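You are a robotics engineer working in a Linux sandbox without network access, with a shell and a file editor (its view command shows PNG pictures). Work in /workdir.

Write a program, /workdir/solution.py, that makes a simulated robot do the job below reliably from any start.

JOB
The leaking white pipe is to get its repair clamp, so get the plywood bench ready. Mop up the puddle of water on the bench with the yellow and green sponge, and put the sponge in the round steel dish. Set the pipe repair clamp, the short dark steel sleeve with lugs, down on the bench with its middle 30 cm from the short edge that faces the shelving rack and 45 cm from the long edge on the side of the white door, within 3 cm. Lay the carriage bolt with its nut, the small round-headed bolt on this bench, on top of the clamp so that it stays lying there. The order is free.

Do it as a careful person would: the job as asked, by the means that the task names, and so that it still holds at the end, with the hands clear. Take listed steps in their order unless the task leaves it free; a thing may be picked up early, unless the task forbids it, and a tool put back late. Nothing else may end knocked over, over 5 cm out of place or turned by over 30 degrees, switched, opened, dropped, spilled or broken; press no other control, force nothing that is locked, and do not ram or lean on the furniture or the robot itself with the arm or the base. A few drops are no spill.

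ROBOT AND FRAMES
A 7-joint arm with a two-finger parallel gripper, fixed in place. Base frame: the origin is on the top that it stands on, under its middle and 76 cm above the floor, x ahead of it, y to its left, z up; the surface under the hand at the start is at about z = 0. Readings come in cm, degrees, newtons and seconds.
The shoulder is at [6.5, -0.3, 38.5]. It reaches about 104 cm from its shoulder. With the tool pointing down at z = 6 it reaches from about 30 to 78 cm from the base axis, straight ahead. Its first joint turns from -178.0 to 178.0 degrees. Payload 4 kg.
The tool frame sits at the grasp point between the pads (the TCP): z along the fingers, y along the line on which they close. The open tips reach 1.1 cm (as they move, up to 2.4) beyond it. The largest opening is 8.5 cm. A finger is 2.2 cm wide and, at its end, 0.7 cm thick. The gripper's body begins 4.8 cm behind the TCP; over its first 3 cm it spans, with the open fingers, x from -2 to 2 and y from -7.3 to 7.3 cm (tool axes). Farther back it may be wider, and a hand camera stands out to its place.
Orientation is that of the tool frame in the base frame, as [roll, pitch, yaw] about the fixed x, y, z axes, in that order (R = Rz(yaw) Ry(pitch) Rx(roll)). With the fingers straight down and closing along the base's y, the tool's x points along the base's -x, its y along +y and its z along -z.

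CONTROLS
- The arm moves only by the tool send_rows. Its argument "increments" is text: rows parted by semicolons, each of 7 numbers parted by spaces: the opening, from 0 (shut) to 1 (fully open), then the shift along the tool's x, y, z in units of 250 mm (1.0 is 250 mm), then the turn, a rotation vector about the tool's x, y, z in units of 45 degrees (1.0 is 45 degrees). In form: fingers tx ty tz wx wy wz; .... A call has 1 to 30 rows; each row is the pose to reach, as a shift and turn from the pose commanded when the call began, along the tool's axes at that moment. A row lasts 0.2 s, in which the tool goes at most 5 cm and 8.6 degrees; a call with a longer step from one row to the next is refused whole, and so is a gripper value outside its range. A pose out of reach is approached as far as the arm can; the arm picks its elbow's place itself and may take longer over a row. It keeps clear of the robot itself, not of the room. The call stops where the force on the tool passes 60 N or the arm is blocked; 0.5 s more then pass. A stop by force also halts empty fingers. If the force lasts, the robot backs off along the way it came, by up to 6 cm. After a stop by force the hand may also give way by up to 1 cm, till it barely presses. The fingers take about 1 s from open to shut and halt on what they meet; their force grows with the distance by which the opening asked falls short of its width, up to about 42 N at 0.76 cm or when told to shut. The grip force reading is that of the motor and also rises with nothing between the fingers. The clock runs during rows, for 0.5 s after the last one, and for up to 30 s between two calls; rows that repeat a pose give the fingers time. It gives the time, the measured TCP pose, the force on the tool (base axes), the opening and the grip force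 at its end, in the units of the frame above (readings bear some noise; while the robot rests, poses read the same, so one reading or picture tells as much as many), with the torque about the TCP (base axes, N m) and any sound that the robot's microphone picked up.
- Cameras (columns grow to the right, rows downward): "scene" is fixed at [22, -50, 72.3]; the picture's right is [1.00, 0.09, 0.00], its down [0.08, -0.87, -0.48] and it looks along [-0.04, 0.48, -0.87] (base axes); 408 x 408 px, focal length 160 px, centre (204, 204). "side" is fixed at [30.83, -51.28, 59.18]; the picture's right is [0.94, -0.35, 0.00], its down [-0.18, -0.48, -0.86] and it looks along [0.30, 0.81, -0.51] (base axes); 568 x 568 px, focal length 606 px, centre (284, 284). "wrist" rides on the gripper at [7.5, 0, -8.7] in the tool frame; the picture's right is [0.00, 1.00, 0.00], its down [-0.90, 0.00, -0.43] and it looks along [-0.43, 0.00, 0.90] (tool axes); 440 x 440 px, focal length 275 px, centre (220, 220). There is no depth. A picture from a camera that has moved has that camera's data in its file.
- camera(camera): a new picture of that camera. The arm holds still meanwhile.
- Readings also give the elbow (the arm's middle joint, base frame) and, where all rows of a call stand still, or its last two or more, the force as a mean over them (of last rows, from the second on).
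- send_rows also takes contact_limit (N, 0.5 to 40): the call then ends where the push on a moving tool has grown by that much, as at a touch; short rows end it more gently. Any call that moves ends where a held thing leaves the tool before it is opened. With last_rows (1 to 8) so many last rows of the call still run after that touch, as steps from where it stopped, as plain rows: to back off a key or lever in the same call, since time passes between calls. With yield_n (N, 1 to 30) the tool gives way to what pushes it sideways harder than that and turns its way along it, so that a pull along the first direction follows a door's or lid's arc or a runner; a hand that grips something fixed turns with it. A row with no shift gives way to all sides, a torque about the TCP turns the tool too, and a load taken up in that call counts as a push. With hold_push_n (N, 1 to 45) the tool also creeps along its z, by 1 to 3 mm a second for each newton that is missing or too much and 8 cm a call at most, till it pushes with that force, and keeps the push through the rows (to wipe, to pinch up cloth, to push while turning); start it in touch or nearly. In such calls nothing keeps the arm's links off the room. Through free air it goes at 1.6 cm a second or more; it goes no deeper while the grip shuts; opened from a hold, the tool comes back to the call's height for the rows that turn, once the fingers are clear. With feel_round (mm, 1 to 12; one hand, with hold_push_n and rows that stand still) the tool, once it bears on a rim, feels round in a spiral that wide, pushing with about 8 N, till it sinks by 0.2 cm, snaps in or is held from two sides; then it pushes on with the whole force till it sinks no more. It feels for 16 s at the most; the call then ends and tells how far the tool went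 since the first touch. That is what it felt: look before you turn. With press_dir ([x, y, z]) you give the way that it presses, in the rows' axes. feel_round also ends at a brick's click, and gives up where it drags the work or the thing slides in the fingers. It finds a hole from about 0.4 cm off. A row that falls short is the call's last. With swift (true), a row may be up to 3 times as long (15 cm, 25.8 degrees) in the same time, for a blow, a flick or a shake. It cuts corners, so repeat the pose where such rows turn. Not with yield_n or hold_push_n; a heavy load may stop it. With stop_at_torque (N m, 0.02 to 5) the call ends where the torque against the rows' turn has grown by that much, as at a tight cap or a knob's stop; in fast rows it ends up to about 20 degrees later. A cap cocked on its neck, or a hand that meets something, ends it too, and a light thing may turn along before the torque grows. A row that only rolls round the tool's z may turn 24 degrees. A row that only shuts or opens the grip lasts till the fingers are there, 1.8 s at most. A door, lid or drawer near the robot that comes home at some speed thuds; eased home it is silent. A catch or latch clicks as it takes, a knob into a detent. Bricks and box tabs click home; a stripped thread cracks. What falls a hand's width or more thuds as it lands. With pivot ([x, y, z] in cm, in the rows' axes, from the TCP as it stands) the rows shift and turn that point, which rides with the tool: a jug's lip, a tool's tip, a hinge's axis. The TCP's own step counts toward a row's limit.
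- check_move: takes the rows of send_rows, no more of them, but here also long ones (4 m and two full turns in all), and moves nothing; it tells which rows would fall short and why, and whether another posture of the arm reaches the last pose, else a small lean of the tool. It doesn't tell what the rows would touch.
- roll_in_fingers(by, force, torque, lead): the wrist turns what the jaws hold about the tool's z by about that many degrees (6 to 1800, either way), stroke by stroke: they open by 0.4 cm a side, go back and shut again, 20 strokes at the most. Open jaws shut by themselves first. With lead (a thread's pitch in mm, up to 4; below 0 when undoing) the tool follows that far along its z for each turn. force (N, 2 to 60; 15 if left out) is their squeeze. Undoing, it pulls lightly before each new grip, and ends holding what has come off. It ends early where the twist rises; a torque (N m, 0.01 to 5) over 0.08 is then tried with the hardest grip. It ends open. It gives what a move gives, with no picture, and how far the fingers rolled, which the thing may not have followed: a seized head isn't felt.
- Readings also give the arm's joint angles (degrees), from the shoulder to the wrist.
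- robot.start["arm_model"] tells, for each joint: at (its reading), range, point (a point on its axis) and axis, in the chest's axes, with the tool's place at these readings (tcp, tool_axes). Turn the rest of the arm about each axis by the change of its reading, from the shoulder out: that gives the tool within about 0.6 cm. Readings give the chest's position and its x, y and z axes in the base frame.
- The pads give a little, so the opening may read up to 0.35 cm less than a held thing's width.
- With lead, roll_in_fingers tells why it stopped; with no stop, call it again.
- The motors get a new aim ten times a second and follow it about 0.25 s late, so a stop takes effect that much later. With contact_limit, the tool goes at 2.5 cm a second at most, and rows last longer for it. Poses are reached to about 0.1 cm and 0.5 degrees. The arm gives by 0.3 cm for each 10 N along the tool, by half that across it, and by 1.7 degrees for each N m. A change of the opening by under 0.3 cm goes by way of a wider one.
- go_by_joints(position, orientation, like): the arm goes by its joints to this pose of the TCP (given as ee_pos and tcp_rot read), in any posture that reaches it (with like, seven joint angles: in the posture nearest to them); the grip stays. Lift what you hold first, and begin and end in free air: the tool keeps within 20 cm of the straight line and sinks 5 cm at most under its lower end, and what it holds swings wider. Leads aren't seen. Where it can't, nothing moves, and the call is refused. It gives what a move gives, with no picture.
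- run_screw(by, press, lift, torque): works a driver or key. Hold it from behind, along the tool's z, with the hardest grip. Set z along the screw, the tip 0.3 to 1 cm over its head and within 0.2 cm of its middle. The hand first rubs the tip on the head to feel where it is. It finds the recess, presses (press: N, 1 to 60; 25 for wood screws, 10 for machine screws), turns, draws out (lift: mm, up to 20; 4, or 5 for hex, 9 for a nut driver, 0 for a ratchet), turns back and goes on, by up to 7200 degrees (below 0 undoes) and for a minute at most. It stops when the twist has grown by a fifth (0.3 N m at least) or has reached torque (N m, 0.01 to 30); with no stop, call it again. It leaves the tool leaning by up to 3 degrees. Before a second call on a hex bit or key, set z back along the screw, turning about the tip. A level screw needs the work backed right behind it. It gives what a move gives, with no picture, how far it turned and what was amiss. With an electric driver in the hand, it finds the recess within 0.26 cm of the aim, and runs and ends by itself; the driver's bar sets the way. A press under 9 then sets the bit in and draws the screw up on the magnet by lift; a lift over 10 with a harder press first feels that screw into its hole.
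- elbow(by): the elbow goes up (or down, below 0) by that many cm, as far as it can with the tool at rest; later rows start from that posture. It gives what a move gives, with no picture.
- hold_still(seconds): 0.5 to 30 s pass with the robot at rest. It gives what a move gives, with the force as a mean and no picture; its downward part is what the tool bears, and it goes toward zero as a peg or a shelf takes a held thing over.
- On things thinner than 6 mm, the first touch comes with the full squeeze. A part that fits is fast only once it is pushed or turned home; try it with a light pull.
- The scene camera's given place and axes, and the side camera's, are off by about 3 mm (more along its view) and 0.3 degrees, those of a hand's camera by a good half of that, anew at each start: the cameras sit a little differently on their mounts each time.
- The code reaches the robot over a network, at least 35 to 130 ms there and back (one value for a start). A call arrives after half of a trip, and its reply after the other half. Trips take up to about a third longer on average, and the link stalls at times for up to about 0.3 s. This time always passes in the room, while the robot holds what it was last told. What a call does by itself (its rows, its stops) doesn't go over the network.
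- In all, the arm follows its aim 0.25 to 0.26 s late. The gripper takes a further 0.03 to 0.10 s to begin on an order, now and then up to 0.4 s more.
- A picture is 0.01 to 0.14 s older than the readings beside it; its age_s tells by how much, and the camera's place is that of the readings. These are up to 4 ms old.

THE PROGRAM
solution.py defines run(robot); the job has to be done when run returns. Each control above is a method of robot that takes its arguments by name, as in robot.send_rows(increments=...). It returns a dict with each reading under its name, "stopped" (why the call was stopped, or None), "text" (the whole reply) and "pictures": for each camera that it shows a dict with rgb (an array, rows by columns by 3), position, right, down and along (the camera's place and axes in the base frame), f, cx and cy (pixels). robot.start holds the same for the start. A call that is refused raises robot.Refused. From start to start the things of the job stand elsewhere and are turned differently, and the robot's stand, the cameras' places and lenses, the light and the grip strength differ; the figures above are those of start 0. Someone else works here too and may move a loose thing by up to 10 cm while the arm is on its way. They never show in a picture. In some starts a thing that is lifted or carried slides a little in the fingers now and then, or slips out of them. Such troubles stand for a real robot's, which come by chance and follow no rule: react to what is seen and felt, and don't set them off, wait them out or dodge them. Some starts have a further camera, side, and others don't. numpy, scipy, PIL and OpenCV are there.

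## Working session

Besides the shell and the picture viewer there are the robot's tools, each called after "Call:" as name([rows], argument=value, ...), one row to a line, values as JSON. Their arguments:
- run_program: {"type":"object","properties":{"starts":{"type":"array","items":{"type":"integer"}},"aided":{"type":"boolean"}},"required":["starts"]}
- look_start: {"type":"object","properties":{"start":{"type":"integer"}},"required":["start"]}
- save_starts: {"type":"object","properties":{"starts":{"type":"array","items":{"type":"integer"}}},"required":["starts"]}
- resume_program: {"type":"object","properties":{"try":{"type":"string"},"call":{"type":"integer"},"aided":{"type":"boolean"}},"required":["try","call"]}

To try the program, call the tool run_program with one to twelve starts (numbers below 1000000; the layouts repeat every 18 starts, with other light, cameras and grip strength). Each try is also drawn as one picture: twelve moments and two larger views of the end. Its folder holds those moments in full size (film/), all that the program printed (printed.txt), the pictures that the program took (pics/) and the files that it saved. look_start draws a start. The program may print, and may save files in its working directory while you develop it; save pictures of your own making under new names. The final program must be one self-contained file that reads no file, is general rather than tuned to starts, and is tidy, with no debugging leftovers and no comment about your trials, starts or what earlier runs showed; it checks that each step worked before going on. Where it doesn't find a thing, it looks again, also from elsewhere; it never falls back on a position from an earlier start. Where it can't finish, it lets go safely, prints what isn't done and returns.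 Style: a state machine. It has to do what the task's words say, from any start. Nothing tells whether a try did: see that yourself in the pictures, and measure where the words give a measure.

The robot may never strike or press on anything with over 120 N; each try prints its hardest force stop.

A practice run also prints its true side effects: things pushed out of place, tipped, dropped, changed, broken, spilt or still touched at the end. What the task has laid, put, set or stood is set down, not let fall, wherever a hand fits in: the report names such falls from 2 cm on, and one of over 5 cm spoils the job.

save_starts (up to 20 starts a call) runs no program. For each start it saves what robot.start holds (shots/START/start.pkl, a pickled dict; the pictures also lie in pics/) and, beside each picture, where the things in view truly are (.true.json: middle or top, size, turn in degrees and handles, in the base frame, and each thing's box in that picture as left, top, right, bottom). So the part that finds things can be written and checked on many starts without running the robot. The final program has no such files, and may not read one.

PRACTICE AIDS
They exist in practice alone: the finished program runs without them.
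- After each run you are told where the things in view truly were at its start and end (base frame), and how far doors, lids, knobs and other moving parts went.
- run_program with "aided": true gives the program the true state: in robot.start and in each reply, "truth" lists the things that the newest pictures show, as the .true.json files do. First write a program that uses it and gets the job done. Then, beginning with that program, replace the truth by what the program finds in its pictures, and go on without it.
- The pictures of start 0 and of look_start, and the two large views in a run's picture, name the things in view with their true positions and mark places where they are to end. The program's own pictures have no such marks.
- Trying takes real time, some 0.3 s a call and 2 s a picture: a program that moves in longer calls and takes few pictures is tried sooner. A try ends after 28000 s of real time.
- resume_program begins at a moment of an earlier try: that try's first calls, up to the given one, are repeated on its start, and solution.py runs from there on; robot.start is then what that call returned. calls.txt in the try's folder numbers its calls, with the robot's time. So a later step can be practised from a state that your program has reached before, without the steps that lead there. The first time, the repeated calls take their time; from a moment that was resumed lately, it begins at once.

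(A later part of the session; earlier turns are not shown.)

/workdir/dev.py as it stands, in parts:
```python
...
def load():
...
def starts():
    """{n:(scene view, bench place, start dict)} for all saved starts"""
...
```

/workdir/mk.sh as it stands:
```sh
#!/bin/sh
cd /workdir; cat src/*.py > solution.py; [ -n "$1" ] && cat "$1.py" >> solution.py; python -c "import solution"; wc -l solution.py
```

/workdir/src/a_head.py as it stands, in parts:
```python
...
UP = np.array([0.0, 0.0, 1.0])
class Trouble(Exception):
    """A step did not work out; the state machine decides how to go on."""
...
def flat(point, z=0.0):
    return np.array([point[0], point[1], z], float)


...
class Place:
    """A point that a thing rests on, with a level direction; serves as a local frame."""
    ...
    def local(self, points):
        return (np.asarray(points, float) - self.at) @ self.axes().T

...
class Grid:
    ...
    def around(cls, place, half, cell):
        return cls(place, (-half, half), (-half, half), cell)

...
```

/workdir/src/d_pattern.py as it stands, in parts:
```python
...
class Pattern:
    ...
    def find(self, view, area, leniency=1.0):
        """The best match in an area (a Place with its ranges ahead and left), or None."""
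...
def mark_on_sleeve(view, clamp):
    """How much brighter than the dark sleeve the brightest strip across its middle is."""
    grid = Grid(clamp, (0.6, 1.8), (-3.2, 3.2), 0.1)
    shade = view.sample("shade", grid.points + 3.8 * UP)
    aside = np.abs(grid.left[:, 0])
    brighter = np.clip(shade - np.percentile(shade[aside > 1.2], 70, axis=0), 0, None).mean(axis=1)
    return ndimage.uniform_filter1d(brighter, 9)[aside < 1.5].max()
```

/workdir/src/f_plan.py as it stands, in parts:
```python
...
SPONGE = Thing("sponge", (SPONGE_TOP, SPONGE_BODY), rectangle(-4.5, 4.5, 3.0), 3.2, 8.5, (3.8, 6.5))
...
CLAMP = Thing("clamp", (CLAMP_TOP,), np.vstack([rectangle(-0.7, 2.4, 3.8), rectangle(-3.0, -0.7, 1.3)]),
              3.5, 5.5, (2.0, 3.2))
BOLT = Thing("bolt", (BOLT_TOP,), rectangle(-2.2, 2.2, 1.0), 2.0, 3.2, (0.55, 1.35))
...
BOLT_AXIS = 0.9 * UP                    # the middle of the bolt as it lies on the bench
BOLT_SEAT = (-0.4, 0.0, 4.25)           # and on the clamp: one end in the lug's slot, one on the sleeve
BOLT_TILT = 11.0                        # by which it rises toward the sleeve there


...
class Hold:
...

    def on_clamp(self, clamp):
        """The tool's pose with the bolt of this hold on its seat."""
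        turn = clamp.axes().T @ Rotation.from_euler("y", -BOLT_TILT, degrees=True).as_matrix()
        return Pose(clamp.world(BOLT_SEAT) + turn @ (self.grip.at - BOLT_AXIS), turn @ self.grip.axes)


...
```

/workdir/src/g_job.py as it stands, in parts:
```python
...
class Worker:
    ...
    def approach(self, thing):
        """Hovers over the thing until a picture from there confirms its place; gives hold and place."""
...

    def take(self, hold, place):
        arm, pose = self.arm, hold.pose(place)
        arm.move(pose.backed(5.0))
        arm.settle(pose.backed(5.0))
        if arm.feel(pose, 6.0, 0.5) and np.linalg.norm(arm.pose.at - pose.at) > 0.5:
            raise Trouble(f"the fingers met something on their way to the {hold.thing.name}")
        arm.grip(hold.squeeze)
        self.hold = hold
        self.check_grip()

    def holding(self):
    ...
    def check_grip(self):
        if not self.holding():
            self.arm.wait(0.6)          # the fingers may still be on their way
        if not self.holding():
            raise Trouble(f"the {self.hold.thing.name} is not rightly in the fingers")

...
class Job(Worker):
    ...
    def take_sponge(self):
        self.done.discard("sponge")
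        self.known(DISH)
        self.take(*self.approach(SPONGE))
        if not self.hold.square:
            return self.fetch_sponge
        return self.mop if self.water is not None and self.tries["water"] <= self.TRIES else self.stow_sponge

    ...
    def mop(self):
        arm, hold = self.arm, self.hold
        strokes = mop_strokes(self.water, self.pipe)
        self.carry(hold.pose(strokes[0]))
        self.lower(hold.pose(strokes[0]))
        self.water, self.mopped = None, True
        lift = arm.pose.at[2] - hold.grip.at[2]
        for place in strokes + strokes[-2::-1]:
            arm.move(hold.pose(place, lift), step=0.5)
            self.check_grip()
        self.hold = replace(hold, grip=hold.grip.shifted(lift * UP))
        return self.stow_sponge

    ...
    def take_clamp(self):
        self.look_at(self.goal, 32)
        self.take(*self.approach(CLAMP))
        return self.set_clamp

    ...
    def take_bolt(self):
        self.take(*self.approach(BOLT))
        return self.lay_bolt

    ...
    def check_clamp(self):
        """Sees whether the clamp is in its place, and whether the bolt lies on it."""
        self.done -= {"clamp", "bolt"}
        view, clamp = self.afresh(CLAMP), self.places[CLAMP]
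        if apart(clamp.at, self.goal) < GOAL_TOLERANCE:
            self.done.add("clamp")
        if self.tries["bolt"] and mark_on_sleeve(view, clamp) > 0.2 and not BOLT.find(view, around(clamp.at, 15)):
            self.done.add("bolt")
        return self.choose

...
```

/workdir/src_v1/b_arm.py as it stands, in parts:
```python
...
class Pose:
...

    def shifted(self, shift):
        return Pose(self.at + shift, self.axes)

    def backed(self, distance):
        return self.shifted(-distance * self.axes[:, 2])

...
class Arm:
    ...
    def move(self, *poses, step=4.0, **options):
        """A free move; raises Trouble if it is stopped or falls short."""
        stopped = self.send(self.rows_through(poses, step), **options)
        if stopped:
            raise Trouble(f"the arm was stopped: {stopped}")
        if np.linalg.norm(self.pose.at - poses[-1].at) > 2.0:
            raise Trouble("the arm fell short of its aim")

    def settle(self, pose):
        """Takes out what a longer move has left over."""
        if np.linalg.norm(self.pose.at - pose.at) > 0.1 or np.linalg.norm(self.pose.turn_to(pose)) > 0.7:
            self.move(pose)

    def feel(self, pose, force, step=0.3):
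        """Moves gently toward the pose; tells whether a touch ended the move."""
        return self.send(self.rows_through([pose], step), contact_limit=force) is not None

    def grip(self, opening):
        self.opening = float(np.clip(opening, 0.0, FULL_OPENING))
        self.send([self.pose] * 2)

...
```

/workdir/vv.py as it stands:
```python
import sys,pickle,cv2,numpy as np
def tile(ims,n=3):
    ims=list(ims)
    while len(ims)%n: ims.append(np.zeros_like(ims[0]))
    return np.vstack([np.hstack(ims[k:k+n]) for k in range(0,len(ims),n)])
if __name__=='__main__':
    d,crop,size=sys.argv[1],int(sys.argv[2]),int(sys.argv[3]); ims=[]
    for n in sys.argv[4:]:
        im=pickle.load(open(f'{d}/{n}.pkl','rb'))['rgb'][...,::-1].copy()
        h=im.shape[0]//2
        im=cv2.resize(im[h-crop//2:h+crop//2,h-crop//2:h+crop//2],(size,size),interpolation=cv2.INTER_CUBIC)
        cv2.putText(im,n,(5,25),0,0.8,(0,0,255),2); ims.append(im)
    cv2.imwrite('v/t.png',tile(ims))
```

Call:
run_program(starts=[210,214,215,211])

```text
start 210: the program ran to its end; ended at 192 s after 100 calls; force stops 0; side effects: none; picture: runs/015_start210/film.png
truly, at the start (base frame, cm): sponge middle [21.0, 86.1, 1.6]; steel parts dish middle [19.8, 21.8, 2.1], turned -179.0 degrees; pipe repair clamp middle [54.2, 49.7, 0.5], turned -96.0 degrees; plywood bench top top [10.0, 21.0, 0.0], turned -90.0 degrees; carriage bolt middle [42.0, 49.6, 0.9], turned -90.0 degrees; 3/8 inch hex nut middle [42.0, 51.3, 0.7], turned -90.0 degrees; deep 9/16 inch socket middle [45.1, 60.1, 3.2], turned -78.0 degrees; short 5/8 inch socket middle [44.2, 65.7, 4.2], turned -90.0 degrees; ratchet square drive middle [44.2, 65.7, 2.8], turned to -0.0 degrees (shut 0.0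, open 360.0); pipe repair clamp sprung half middle [54.8, 49.6, 3.0], turned to 16.4 degrees (shut 0.0, open 60.0); wrench sliding jaw middle [50.7, 61.8, 0.6], slid to 2.05 (shut 0.0, open 2.2); ratchet wrench middle [49.5, 70.2, 1.1], turned 40.0 degrees; wrench thumb screw middle [50.9, 64.0, 0.5], turned to 2170.6 degrees (shut 0.0, open 2276.0)
truly, at the end (base frame, cm): sponge middle [19.9, 21.7, 3.0]; steel parts dish middle [19.8, 21.8, 2.1], turned -179.0 degrees; pipe repair clamp middle [31.6, 66.9, 0.5], turned -20.0 degrees; plywood bench top top [10.0, 21.0, 0.0], turned -90.0 degrees; carriage bolt middle [31.6, 66.5, 4.2], turned 71.0 degrees; 3/8 inch hex nut middle [32.2, 68.1, 4.3], turned 71.0 degrees; pipe repair clamp sprung half middle [31.8, 67.4, 3.0], turned to 16.2 degrees (shut 0.0, open 60.0); short 5/8 inch socket middle [44.2, 65.7, 4.2], turned -90.0 degrees; ratchet square drive middle [44.2, 65.7, 2.8], turned to -0.0 degrees (shut 0.0, open 360.0); deep 9/16 inch socket middle [45.1, 60.1, 3.2], turned -78.0 degrees; ratchet wrench middle [49.5, 70.2, 1.1], turned 40.0 degrees; wrench sliding jaw middle [50.7, 61.8, 0.6], slid to 2.05 (shut 0.0, open 2.2); wrench thumb screw middle [50.9, 64.0, 0.5], turned to 2170.6 degrees (shut 0.0, open 2276.0); adjustable wrench middle [53.7, 66.7, 0.5], turned -138.0 degrees
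truly, parts that move: ratchet square drive turns from 0 (shut) to 360 (open) degrees: -0 at the start, -0 to -0 on the way, -0 at the end; pipe repair clamp sprung half turns from 0 (shut) to 60 (open) degrees: 16.4 at the start, 15.6 to 16.5 on the way, 16.2 at the end; wrench sliding jaw slides from 0 (shut) to 22 (open) mm: 20.5 at the start, 20.5 to 20.5 on the way, 20.5 at the end; wrench thumb screw turns from 0 (shut) to 2276 (open) degrees: 2170.6 at the start, 2170.6 to 2170.6 on the way, 2170.6 at the end; hose connector release collar slides from 0 (shut) to 4 (open) mm: -0 at the start, -0 to -0 on the way, -0 at the end; red supply valve lever turns from 0 (shut) to 90 (open) degrees: 0 at the start, 0 to 0 on the way, 0 at the end; ratchet reversing lever turns from -25 (shut) to 25 (open) degrees: -25 at the start, -25 to -25 on the way, -25 at the end
The bench is ready.

start 214: the program ran to its end; ended at 227 s after 128 calls; force stops 0; side effects: none; picture: runs/015_start214/film.png
truly, at the start (base frame, cm): sponge middle [65.6, 61.2, 1.6]; steel parts dish middle [29.9, 8.3, 2.1], turned 33.0 degrees; pipe repair clamp middle [73.5, 3.9, 0.5], turned -141.0 degrees; plywood bench top top [21.9, 14.9, 0.0], turned -135.0 degrees; carriage bolt middle [64.8, 12.5, 0.9], turned -135.0 degrees; capped plastic pipe middle [59.3, -11.7, 1.7], turned -55.0 degrees; hose connector release collar middle [38.6, -26.0, 1.7], slid to -0.0 (shut 0.0, open 0.4); red supply valve lever middle [33.5, -34.9, 13.1], turned to 0.0 degrees (shut 0.0, open 90.0); pipe repair clamp sprung half middle [73.8, 3.4, 3.0], turned to 16.4 degrees (shut 0.0, open 60.0); hose quick connector middle [37.4, -26.8, 1.7], turned -56.0 degrees; 3/8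 inch hex nut middle [66.0, 13.7, 0.7], turned -135.0 degrees; deep 9/16 inch socket middle [74.4, 17.7, 3.2], turned -123.0 degrees
truly, at the end (base frame, cm): sponge middle [30.0, 8.2, 3.0]; steel parts dish middle [29.9, 8.3, 2.1], turned 33.0 degrees; pipe repair clamp middle [69.9, 32.2, 0.5], turned -63.0 degrees; plywood bench top top [21.9, 14.9, 0.0], turned -135.0 degrees; carriage bolt middle [69.6, 32.1, 4.1], turned 27.0 degrees; 3/8 inch hex nut middle [71.1, 32.9, 4.3], turned 27.0 degrees; pipe repair clamp sprung half middle [70.3, 32.5, 3.0], turned to 16.1 degrees (shut 0.0, open 60.0); short 5/8 inch socket middle [77.7, 22.3, 4.2], turned -135.0 degrees; ratchet square drive middle [77.7, 22.3, 2.8], turned to -0.0 degrees (shut 0.0, open 360.0); deep 9/16 inch socket middle [74.4, 17.7, 3.2], turned -123.0 degrees; ratchet wrench middle [84.7, 21.7, 1.1], turned -5.0 degrees; wrench sliding jaw middle [79.6, 15.0, 0.6], slid to 2.05 (shut 0.0, open 2.2); wrench thumb screw middle [81.2, 16.4, 0.5], turned to 2170.6 degrees (shut 0.0, open 2276.0); adjustable wrench middle [85.1, 16.3, 0.5], turned 177.0 degrees
truly, parts that move: hose connector release collar slides from 0 (shut) to 4 (open) mm: -0 at the start, -0 to -0 on the way, -0 at the end; red supply valve lever turns from 0 (shut) to 90 (open) degrees: 0 at the start, 0 to 0 on the way, 0 at the end; pipe repair clamp sprung half turns from 0 (shut) to 60 (open) degrees: 16.4 at the start, 16.1 to 16.6 on the way, 16.1 at the end; ratchet square drive turns from 0 (shut) to 360 (open) degrees: -0 at the start, -0 to -0 on the way, -0 at the end; wrench sliding jaw slides from 0 (shut) to 22 (open) mm: 20.5 at the start, 20.5 to 20.5 on the way, 20.5 at the end; wrench thumb screw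 turns from 0 (shut) to 2276 (open) degrees: 2170.6 at the start, 2170.6 to 2170.6 on the way, 2170.6 at the end; ratchet reversing lever turns from -25 (shut) to 25 (open) degrees: -25 at the start, -25 to -25 on the way, -25 at the end
take_bolt: the bolt is not rightly in the fingers
take_bolt: the bolt is not rightly in the fingers
The bench is ready.

start 215: the program ran to its end; ended at 297 s after 155 calls; force stops 0; side effects: none; picture: runs/015_start215/film.png
truly, at the start (base frame, cm): sponge middle [1.2, 31.6, 1.6]; steel parts dish middle [14.7, -31.3, 2.1], turned 97.0 degrees; pipe repair clamp middle [54.2, -0.3, 0.5], turned -96.0 degrees; plywood bench top top [10.0, -29.0, 0.0], turned -90.0 degrees; carriage bolt middle [42.0, -0.3, 0.9], turned -90.0 degrees; capped plastic pipe middle [55.3, -21.3, 1.7], turned -10.0 degrees; red supply valve lever middle [53.4, -56.0, 13.1], turned to 0.0 degrees (shut 0.0, open 90.0); hose connector release collar middle [50.7, -46.1, 1.7], slid to -0.0 (shut 0.0, open 0.4); hose quick connector middle [50.4, -47.5, 1.7], turned -11.0 degrees; pipe repair clamp sprung half middle [54.8, -0.4, 3.0], turned to 16.4 degrees (shut 0.0, open 60.0); 3/8 inch hex nut middle [42.0, 1.3, 0.7], turned -90.0 degrees
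truly, at the end (base frame, cm): sponge middle [14.5, -31.4, 3.0]; steel parts dish middle [14.7, -31.3, 2.1], turned 97.0 degrees; pipe repair clamp middle [31.7, 17.1, 0.5], turned -55.0 degrees; plywood bench top top [10.0, -29.0, 0.0], turned -90.0 degrees; carriage bolt middle [41.7, -0.3, 0.9], turned -86.0 degrees; pipe repair clamp sprung half middle [32.1, 17.4, 3.0], turned to 16.5 degrees (shut 0.0, open 60.0); short 5/8 inch socket middle [44.2, 15.7, 4.2], turned -90.0 degrees; ratchet square drive middle [44.2, 15.7, 2.8], turned to -0.0 degrees (shut 0.0, open 360.0); deep 9/16 inch socket middle [45.1, 10.2, 3.2], turned -78.0 degrees; ratchet wrench middle [49.5, 20.2, 1.1], turned 40.0 degrees; 3/8 inch hex nut middle [41.6, 1.3, 0.7], turned -86.0 degrees; wrench sliding jaw middle [50.7, 11.8, 0.6], slid to 2.05 (shut 0.0, open 2.2); adjustable wrench middle [53.7, 16.7, 0.5], turned -138.0 degrees
truly, parts that move: red supply valve lever turns from 0 (shut) to 90 (open) degrees: 0 at the start, 0 to 0 on the way, 0 at the end; hose connector release collar slides from 0 (shut) to 4 (open) mm: -0 at the start, -0 to -0 on the way, -0 at the end; pipe repair clamp sprung half turns from 0 (shut) to 60 (open) degrees: 16.4 at the start, 16.3 to 16.5 on the way, 16.5 at the end; ratchet square drive turns from 0 (shut) to 360 (open) degrees: -0 at the start, -0 to -0 on the way, -0 at the end; wrench thumb screw turns from 0 (shut) to 2276 (open) degrees: 2170.6 at the start, 2170.6 to 2170.6 on the way, 2170.6 at the end; wrench sliding jaw slides from 0 (shut) to 22 (open) mm: 20.5 at the start, 20.5 to 20.5 on the way, 20.5 at the end; ratchet reversing lever turns from -25 (shut) to 25 (open) degrees: -25 at the start, -25 to -25 on the way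, -25 at the end
take_bolt: the bolt is not rightly in the fingers
take_bolt: the bolt is not rightly in the fingers
take_bolt: the bolt is not rightly in the fingers
take_bolt: the bolt is not rightly in the fingers
take_bolt: the bolt is not rightly in the fingers
take_bolt: the bolt is not rightly in the fingers
take_bolt: the bolt is not rightly in the fingers
Not done: laying the bolt on the clamp.

start 211: the program ran to its end; ended at 187 s after 98 calls; force stops 0; side effects: none; picture: runs/015_start211/film.png
truly, at the start (base frame, cm): sponge middle [61.0, -61.9, 1.6]; steel parts dish middle [4.9, -25.8, 2.1], turned -157.0 degrees; pipe repair clamp middle [7.4, -69.9, 0.5], turned 129.0 degrees; plywood bench top top [18.4, -18.4, 0.0], turned 135.0 degrees; carriage bolt middle [16.0, -61.3, 0.9], turned 135.0 degrees; capped plastic pipe middle [-8.2, -55.8, 1.7], turned -145.0 degrees; hose connector release collar middle [-22.5, -35.0, 1.7], slid to -0.0 (shut 0.0, open 0.4); red supply valve lever middle [-31.4, -30.0, 13.1], turned to 0.0 degrees (shut 0.0, open 90.0); hose quick connector middle [-23.3, -33.9, 1.7], turned -146.0 degrees; pipe repair clamp sprung half middle [7.0, -70.3, 3.0], turned to 16.4 degrees (shut 0.0, open 60.0); 3/8 inch hex nut middle [17.2, -62.4, 0.7], turned 135.0 degrees; orange bucket middle [-6.4, -54.0, -20.7], turned 97.0 degrees
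truly, at the end (base frame, cm): sponge middle [5.0, -26.5, 3.0]; steel parts dish middle [4.9, -25.8, 2.1], turned -157.0 degrees; pipe repair clamp middle [36.0, -66.4, 0.5], turned -157.0 degrees; plywood bench top top [18.4, -18.4, 0.0], turned 135.0 degrees; carriage bolt middle [35.9, -66.0, 4.1], turned -66.0 degrees; 3/8 inch hex nut middle [36.6, -67.5, 4.3], turned -66.0 degrees; pipe repair clamp sprung half middle [36.2, -66.9, 3.0], turned to 16.0 degrees (shut 0.0, open 60.0); short 5/8 inch socket middle [25.8, -74.2, 4.2], turned 135.0 degrees; ratchet square drive middle [25.8, -74.2, 2.8], turned to -0.0 degrees (shut 0.0, open 360.0); deep 9/16 inch socket middle [21.3, -70.9, 3.2], turned 147.0 degrees; ratchet wrench middle [25.3, -81.1, 1.1], turned -95.0 degrees; wrench sliding jaw middle [18.5, -76.0, 0.6], slid to 2.05 (shut 0.0, open 2.2); wrench thumb screw middle [19.9, -77.7, 0.5], turned to 2170.6 degrees (shut 0.0, open 2276.0); adjustable wrench middle [19.8, -81.6, 0.5], turned 87.0 degrees
truly, parts that move: hose connector release collar slides from 0 (shut) to 4 (open) mm: -0 at the start, -0 to -0 on the way, -0 at the end; red supply valve lever turns from 0 (shut) to 90 (open) degrees: 0 at the start, 0 to 0 on the way, 0 at the end; pipe repair clamp sprung half turns from 0 (shut) to 60 (open) degrees: 16.4 at the start, 16 to 16.5 on the way, 16 at the end; ratchet square drive turns from 0 (shut) to 360 (open) degrees: -0 at the start, -0 to -0 on the way, -0 at the end; wrench sliding jaw slides from 0 (shut) to 22 (open) mm: 20.5 at the start, 20.5 to 20.5 on the way, 20.5 at the end; wrench thumb screw turns from 0 (shut) to 2276 (open) degrees: 2170.6 at the start, 2170.6 to 2170.6 on the way, 2170.6 at the end; ratchet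 reversing lever turns from -25 (shut) to 25 (open) degrees: -25 at the start, -25 to -25 on the way, -25 at the end
The bench is ready.
```

```bash
cd /workdir && sed -n '/take_bolt/,$p' runs/015_start214/events.txt | head -60; echo; sed -n '/take_bolt/,$p' runs/015_start215/events.txt | head -30; echo; sed -n '/take_sponge/,/> mop/p' runs/015_start210/events.txt;  grep -h mark runs/015*/events.txt | tr '\n' ' '
```

```text
> take_bolt t=160 cpu=27 pic=17 w=5.51 gf=0.2 z=15.92
   send2  t=162.6 at=[65.1, 29.8] z=15.88 aim=15.92 w=3.21 gf=0.0 F=[0.0, 0.9, -0.7]  
   bolt ([65.0, 12.6, 0.0], 45, 0.8) pic=17
   send11 {'contact_limit': 6.0} t=168.9 at=[64.9, 12.7] z=2.71 aim=2.82 w=3.21 gf=0.1 F=[0.9, 0.4, 0.7]  
   send2  t=170.5 at=[64.9, 12.7] z=2.73 aim=2.71 w=1.63 gf=35.9 F=[1.1, 0.4, -0.5]  
> recover t=172 cpu=28 pic=18 w=1.63 gf=35.4 z=2.73
> let_go t=173 cpu=28 pic=18 w=1.63 gf=35.8 z=2.73
   send2  t=173.9 at=[64.9, 12.7] z=2.72 aim=2.73 w=3.20 gf=0.0 F=[-0.3, 0.5, -0.3]  
   bolt ([64.9, 12.7, 0.0], 45, 0.92) pic=18
> take_bolt t=177 cpu=28 pic=19 w=3.20 gf=0.0 z=15.92
   send2  t=178.4 at=[59.4, 11.8] z=15.89 aim=15.92 w=3.20 gf=0.0 F=[0.7, -0.8, 0.0]  
   bolt ([64.9, 12.7, 0.0], 46, 0.79) pic=19
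   send11 {'contact_limit': 6.0} t=185.1 at=[65.0, 12.7] z=2.74 aim=2.82 w=3.20 gf=0.1 F=[-0.1, -0.3, 0.3]  
   send2  t=186.5 at=[65.0, 12.7] z=2.73 aim=2.74 w=1.64 gf=35.5 F=[-0.2, -0.6, 0.5]  
> recover t=188 cpu=29 pic=20 w=1.64 gf=36.1 z=2.73
> let_go t=189 cpu=29 pic=20 w=1.64 gf=36.0 z=2.73
   send2  t=189.9 at=[65.0, 12.7] z=2.73 aim=2.73 w=3.22 gf=0.2 F=[-0.3, -0.9, 0.3]  
   bolt ([65.0, 12.6, 0.0], 44, 0.95) pic=20
> take_bolt t=193 cpu=30 pic=21 w=3.22 gf=0.0 z=15.86
   send2  t=194.5 at=[59.8, 11.7] z=15.86 aim=15.86 w=3.22 gf=0.1 F=[0.3, -0.2, -0.3]  
   bolt ([64.8, 12.5, 0.0], 44, 0.8) pic=21
   send10 {'contact_limit': 6.0} t=200.8 at=[64.7, 12.5] z=2.82 aim=2.82 w=3.22 gf=0.1 F=[0.3, 0.4, 1.1]  
   send2  t=202.3 at=[64.7, 12.5] z=2.86 aim=2.82 w=0.92 gf=35.5 F=[0.0, 0.7, 0.1]  
> lay_bolt t=202 cpu=30 pic=22 w=0.92 gf=35.5 z=2.86
   send3  t=203.6 at=[64.7, 12.5] z=5.74 aim=5.67 w=0.92 gf=36.3 F=[0.0, -0.5, -0.1]  
   send9  t=206.0 at=[62.7, 28.3] z=6.01 aim=5.97 w=0.92 gf=35.6 F=[-0.2, -0.3, -0.2]  
   clamp ([70.1, 32.2, 0.0], 27, 0.72) pic=22
   send8  t=209.1 at=[69.0, 31.9] z=7.20 aim=7.42 w=0.92 gf=36.1 F=[-0.6, -0.2, 0.0]  
   send1  t=209.9 at=[69.4, 31.8] z=7.53 aim=7.42 w=0.92 gf=35.7 F=[-0.2, -0.7, -0.3]  
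   send6 {'contact_limit': 2.5} t=211.6 at=[69.3, 31.9] z=6.18 aim=6.12 w=0.92 gf=35.2 F=[0.3, 0.4, -0.1]  
   send2  t=212.9 at=[69.3, 31.9] z=6.21 aim=6.18 w=2.17 gf=0.0 F=[-0.1, 0.3, 0.0]  
> check_clamp t=215 cpu=31 pic=23 w=2.17 gf=0.2 z=11.96
   clamp ([69.9, 32.1, 0.0], 25, 0.75) pic=23
   mark 0.267
> check_sponge t=216 cpu=33 pic=24 w=2.17 gf=0.1 z=15.74
   dish ([30.2, 8.4, 0.0], 0, 0.76) pic=24
   sponge ([30.0, 8.3, 1.4], 19, 0.98) pic=24
> check_clamp t=220 cpu=34 pic=25 w=2.17 gf=0.0 z=18.55
   clamp ([69.9, 32.1, 0.0], 25, 0.75) pic=25
   mark 0.271
> finish t=224 cpu=35 pic=26 w=2.17 gf=0.0 z=15.78

> take_bolt t=151 cpu=34 pic=15 w=5.53 gf=0.1 z=17.66
   send2  t=154.3 at=[30.7, 16.4] z=17.64 aim=17.66 w=3.24 gf=0.0 F=[0.3, -0.5, 0.8]  
   bolt ([41.9, 0.1, 0.0], 91, 0.96) pic=15
   send10 {'contact_limit': 6.0} t=162.5 at=[41.9, -0.1] z=2.87 aim=2.86 w=3.24 gf=0.1 F=[0.1, 0.3, -0.3]  
   send2  t=163.9 at=[42.0, -0.1] z=3.03 aim=2.87 w=1.57 gf=29.4 F=[0.1, 0.5, 3.5]  
> recover t=165 cpu=35 pic=16 w=1.57 gf=29.0 z=3.03
> let_go t=166 cpu=35 pic=16 w=1.57 gf=28.6 z=3.03
   send2  t=167.4 at=[41.9, -0.1] z=2.83 aim=3.03 w=3.23 gf=0.0 F=[-0.2, 0.7, 0.4]  
   bolt ([41.7, -0.2, 0.0], 91, 0.97) pic=16
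> take_bolt t=172 cpu=35 pic=17 w=3.23 gf=0.1 z=17.03
   send2  t=174.3 at=[39.5, -0.1] z=17.01 aim=17.03 w=3.23 gf=0.1 F=[-0.6, 0.9, -0.3]  
   bolt ([41.8, 0.0, 0.0], 90, 0.97) pic=17
   send10 {'contact_limit': 6.0} t=182.4 at=[41.9, -0.2] z=2.84 aim=2.86 w=3.23 gf=0.1 F=[0.3, -0.4, 0.9]  
   send2  t=183.9 at=[41.8, -0.1] z=3.01 aim=2.84 w=1.57 gf=28.9 F=[-0.7, -1.7, 4.0]  
> recover t=185 cpu=36 pic=18 w=1.57 gf=28.3 z=3.01
> let_go t=186 cpu=36 pic=18 w=1.57 gf=28.6 z=3.01
   send2  t=187.5 at=[41.8, -0.2] z=2.82 aim=3.01 w=3.24 gf=0.0 F=[0.6, -0.4, 0.8]  
   bolt ([41.8, -0.2, 0.0], 92, 0.97) pic=18
> take_bolt t=192 cpu=37 pic=19 w=3.24 gf=0.0 z=16.92
   send2  t=193.6 at=[39.4, -0.1] z=16.91 aim=16.92 w=3.24 gf=0.0 F=[0.5, 0.5, -0.3]  
   bolt ([41.8, 0.0, 0.0], 91, 0.96) pic=19
   send10 {'contact_limit': 6.0} t=200.9 at=[41.8, -0.1] z=2.81 aim=2.86 w=3.24 gf=0.1 F=[-0.5, -0.5, 0.1]  
   send2  t=202.3 at=[41.8, -0.1] z=2.83 aim=2.81 w=1.65 gf=28.4 F=[0.3, 0.2, 0.4]  
> recover t=204 cpu=37 pic=20 w=1.65 gf=28.9 z=2.83
> let_go t=205 cpu=37 pic=20 w=1.65 gf=28.8 z=2.83
   send2  t=205.8 at=[41.8, -0.1] z=2.82 aim=2.83 w=3.24 gf=0.0 F=[-0.7, 0.6, 1.8]  
   bolt ([41.7, -0.2, 0.0], 94, 0.96) pic=20
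> take_bolt t=210 cpu=38 pic=21 w=3.24 gf=0.0 z=17.08
   send2  t=211.9 at=[39.3, 0.0] z=17.08 aim=17.08 w=3.24 gf=0.0 F=[0.2, 0.3, -0.3]  
   bolt ([41.8, 0.0, 0.0], 93, 0.97) pic=21

> take_sponge t=34 cpu=19 pic=7 w=8.49 gf=0.1 z=23.39
   send2  t=35.7 at=[48.6, 36.2] z=23.35 aim=23.39 w=8.49 gf=0.1 F=[-0.3, -0.2, -0.1]  
   sponge ([21.0, 86.0, 0.0], 152, 1.0) pic=7
   send11 {'contact_limit': 6.0} t=45.7 at=[20.9, 85.3] z=3.58 aim=3.51 w=8.49 gf=0.1 F=[-0.2, 0.0, 0.1]  
   send2  t=47.7 at=[20.9, 85.2] z=3.69 aim=3.58 w=4.37 gf=4.0 F=[-1.0, 0.2, 2.2]  
> fetch_sponge t=48 cpu=20 pic=8 w=4.37 gf=4.0 z=3.69
   send1  t=48.5 at=[20.8, 85.2] z=3.69 aim=3.82 w=4.37 gf=4.2 F=[-0.3, -0.3, 2.1]  
   send12  t=51.5 at=[16.5, 63.3] z=3.93 aim=3.81 w=4.33 gf=3.7 F=[0.9, 1.6, 1.4]  
   send1  t=52.3 at=[16.4, 63.3] z=3.92 aim=3.93 w=4.33 gf=3.7 F=[1.3, 0.8, 1.6]  
   send6 {'contact_limit': 3.0} t=53.7 at=[16.4, 63.4] z=3.74 aim=2.31 w=4.37 gf=4.1 F=[0.1, 0.4, 2.7] stopped in row 4: the force on the tool changed by as much a 
   send2  t=55.3 at=[16.4, 63.3] z=3.65 aim=3.74 w=8.49 gf=0.1 F=[-1.1, 0.3, -0.3]  
> take_sponge t=57 cpu=20 pic=8 w=8.49 gf=0.0 z=8.83
   send2  t=58.1 at=[15.9, 60.4] z=8.79 aim=8.83 w=8.49 gf=0.1 F=[0.4, 0.1, 0.2]  
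   sponge ([17.0, 64.6, 0.0], 146, 1.0) pic=8
   send10 {'contact_limit': 6.0} t=65.8 at=[17.0, 64.6] z=2.88 aim=2.90 w=8.49 gf=0.1 F=[-0.2, -0.3, 0.1]  
   send2  t=68.1 at=[17.0, 64.7] z=3.14 aim=2.88 w=4.91 gf=6.4 F=[-0.1, 0.2, 2.7]  
> mop t=68 cpu=21 pic=9 w=4.91 gf=6.4 z=3.14
   mark 0.412    mark 0.413    mark 0.331    mark 0.412    mark 0.267    mark 0.271    mark 0.030 
```

```bash
cd /workdir && python - <<'E'
from dev import *
D=load(); o=[]
for n,(V,T,B) in D.items():
    c=flat(T['carriage bolt']['centre']); P=Place(c,B.angle)
    o.append([P.local(BOLT.find(V[k],around(c,5)).at)[:2] for k in('b1','b0')])
o=np.array(o); print(o.mean(0).round(2),o.std(0).round(2),o[:,0,0].round(2))
import json; print([ (j['range']) for j in starts()[0][2]['arm_model']['joints']] if 'joints' in starts()[0][2]['arm_model'] else starts()[0][2]['arm_model'])
E
```

```text
[[ 0.07 -0.03]
 [ 0.22 -0.04]] [[0.14 0.12]
 [0.14 0.12]] [-0.1   0.2   0.08  0.21 -0.05  0.25  0.2   0.04 -0.08  0.01  0.04 -0.05
  0.35  0.1  -0.18]
{'at': [57.75, 29.86, -5.0, 107.68, 3.67, 42.62, 115.21], 'range': [[-175.0, 175.0], [-126.0, 126.0], [-175.0, 175.0], [2.0, 145.0], [-175.0, 175.0], [-117.0, 117.0], [-175.0, 175.0]], 'point': [[6.0, 0.0, -12.83], [6.45, -0.29, 0.0], [12.58, 8.23, 18.25], [17.61, 17.39, 36.52], [23.05, 30.46, 21.21], [26.09, 36.95, 13.42], [26.07, 36.96, -3.33]], 'axis': [[0.0, 0.0, 1.0], [-0.8458, 0.5336, 0.0], [-0.2656, -0.421, -0.8673], [-0.8829, 0.4675, 0.0434], [-0.2883, -0.6127, 0.7359], [-0.9048, 0.4258, 0.0001], [0.0, 0.0, 1.0]], 'slides': [False, False, False, False, False, False, False], 'tcp': [26.07, 36.96, -17.53], 'tool_axes': [[-1.0, -0.0003, 0.0], [-0.0003, 1.0, 0.0], [0.0, 0.0, -1.0]]}
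```

```bash
cd /workdir && cat > ed.py <<'E'
def sub(f,a,b,n=1):
    f='/workdir/src/'+[x for x in __import__('os').listdir('/workdir/src') if x.startswith(f+'_')][0]
    s=open(f).read(); assert s.count(a)>=1,(f,a); open(f,'w').write(s.replace(a,b) if n==0 else s.replace(a,b,n))
E
python - <<'E'
from ed import sub
sub('f','BOLT_SEAT = (-0.4, 0.0, 4.25) ','BOLT_SEAT = (-0.3, 0.0, 4.25) ')
sub('f','''BOLT_TILT = 11.0                        # by which it rises toward the sleeve there''','''BOLT_TILT = 11.0                        # by which it rises toward the sleeve there
SHANK_SPOTS = (-0.3, 0.5, 0.1, -0.7, 0.9)   # where its bare shank may be, since the nut is longer than the head''')
sub('f','''    def on_clamp(self, clamp):''','''    def shifted(self, shift):
        return replace(self, grip=self.grip.shifted(shift))

    def on_clamp(self, clamp):''')
sub('g','''    def take(self, hold, place):
        arm, pose = self.arm, hold.pose(place)
        arm.move(pose.backed(5.0))
        arm.settle(pose.backed(5.0))
        if arm.feel(pose, 6.0, 0.5) and np.linalg.norm(arm.pose.at - pose.at) > 0.5:
            raise Trouble(f"the fingers met something on their way to the {hold.thing.name}")
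        arm.grip(hold.squeeze)
        self.hold = hold
        self.check_grip()
''','''    def take(self, thing, spots=(0.0,)):
        """Grips the thing; tries the next of these spots along it while it feels too thick."""
        arm = self.arm
        planned, place = self.approach(thing)
        for count, spot in enumerate(spots):
            hold = planned.shifted([spot, 0, 0])
            pose = hold.pose(place)
            if count:
                arm.grip(thing.opening)
            else:
                arm.move(pose.backed(5.0))
                arm.settle(pose.backed(5.0))
            if arm.feel(pose, 6.0, 0.5) and np.linalg.norm(arm.pose.at - pose.at) > 0.5:
                raise Trouble(f"the fingers met something on their way to the {thing.name}")
            arm.grip(hold.squeeze)
            if arm.width <= thing.widths[1]:
                break
        self.hold = hold
        self.check_grip()
''')
sub('g','self.take(*self.approach(SPONGE))','self.take(SPONGE)')
sub('g','self.take(*self.approach(CLAMP))','self.take(CLAMP)')
sub('g','self.take(*self.approach(BOLT))','self.take(BOLT, SHANK_SPOTS)')
sub('g','self.hold = replace(hold, grip=hold.grip.shifted(lift * UP))','self.hold = hold.shifted(lift * UP)')
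sub('g','mark_on_sleeve(view, clamp) > 0.2 ','mark_on_sleeve(view, clamp) > 0.14 ')
E
./mk.sh dbg
```

```text
1250 solution.py
```

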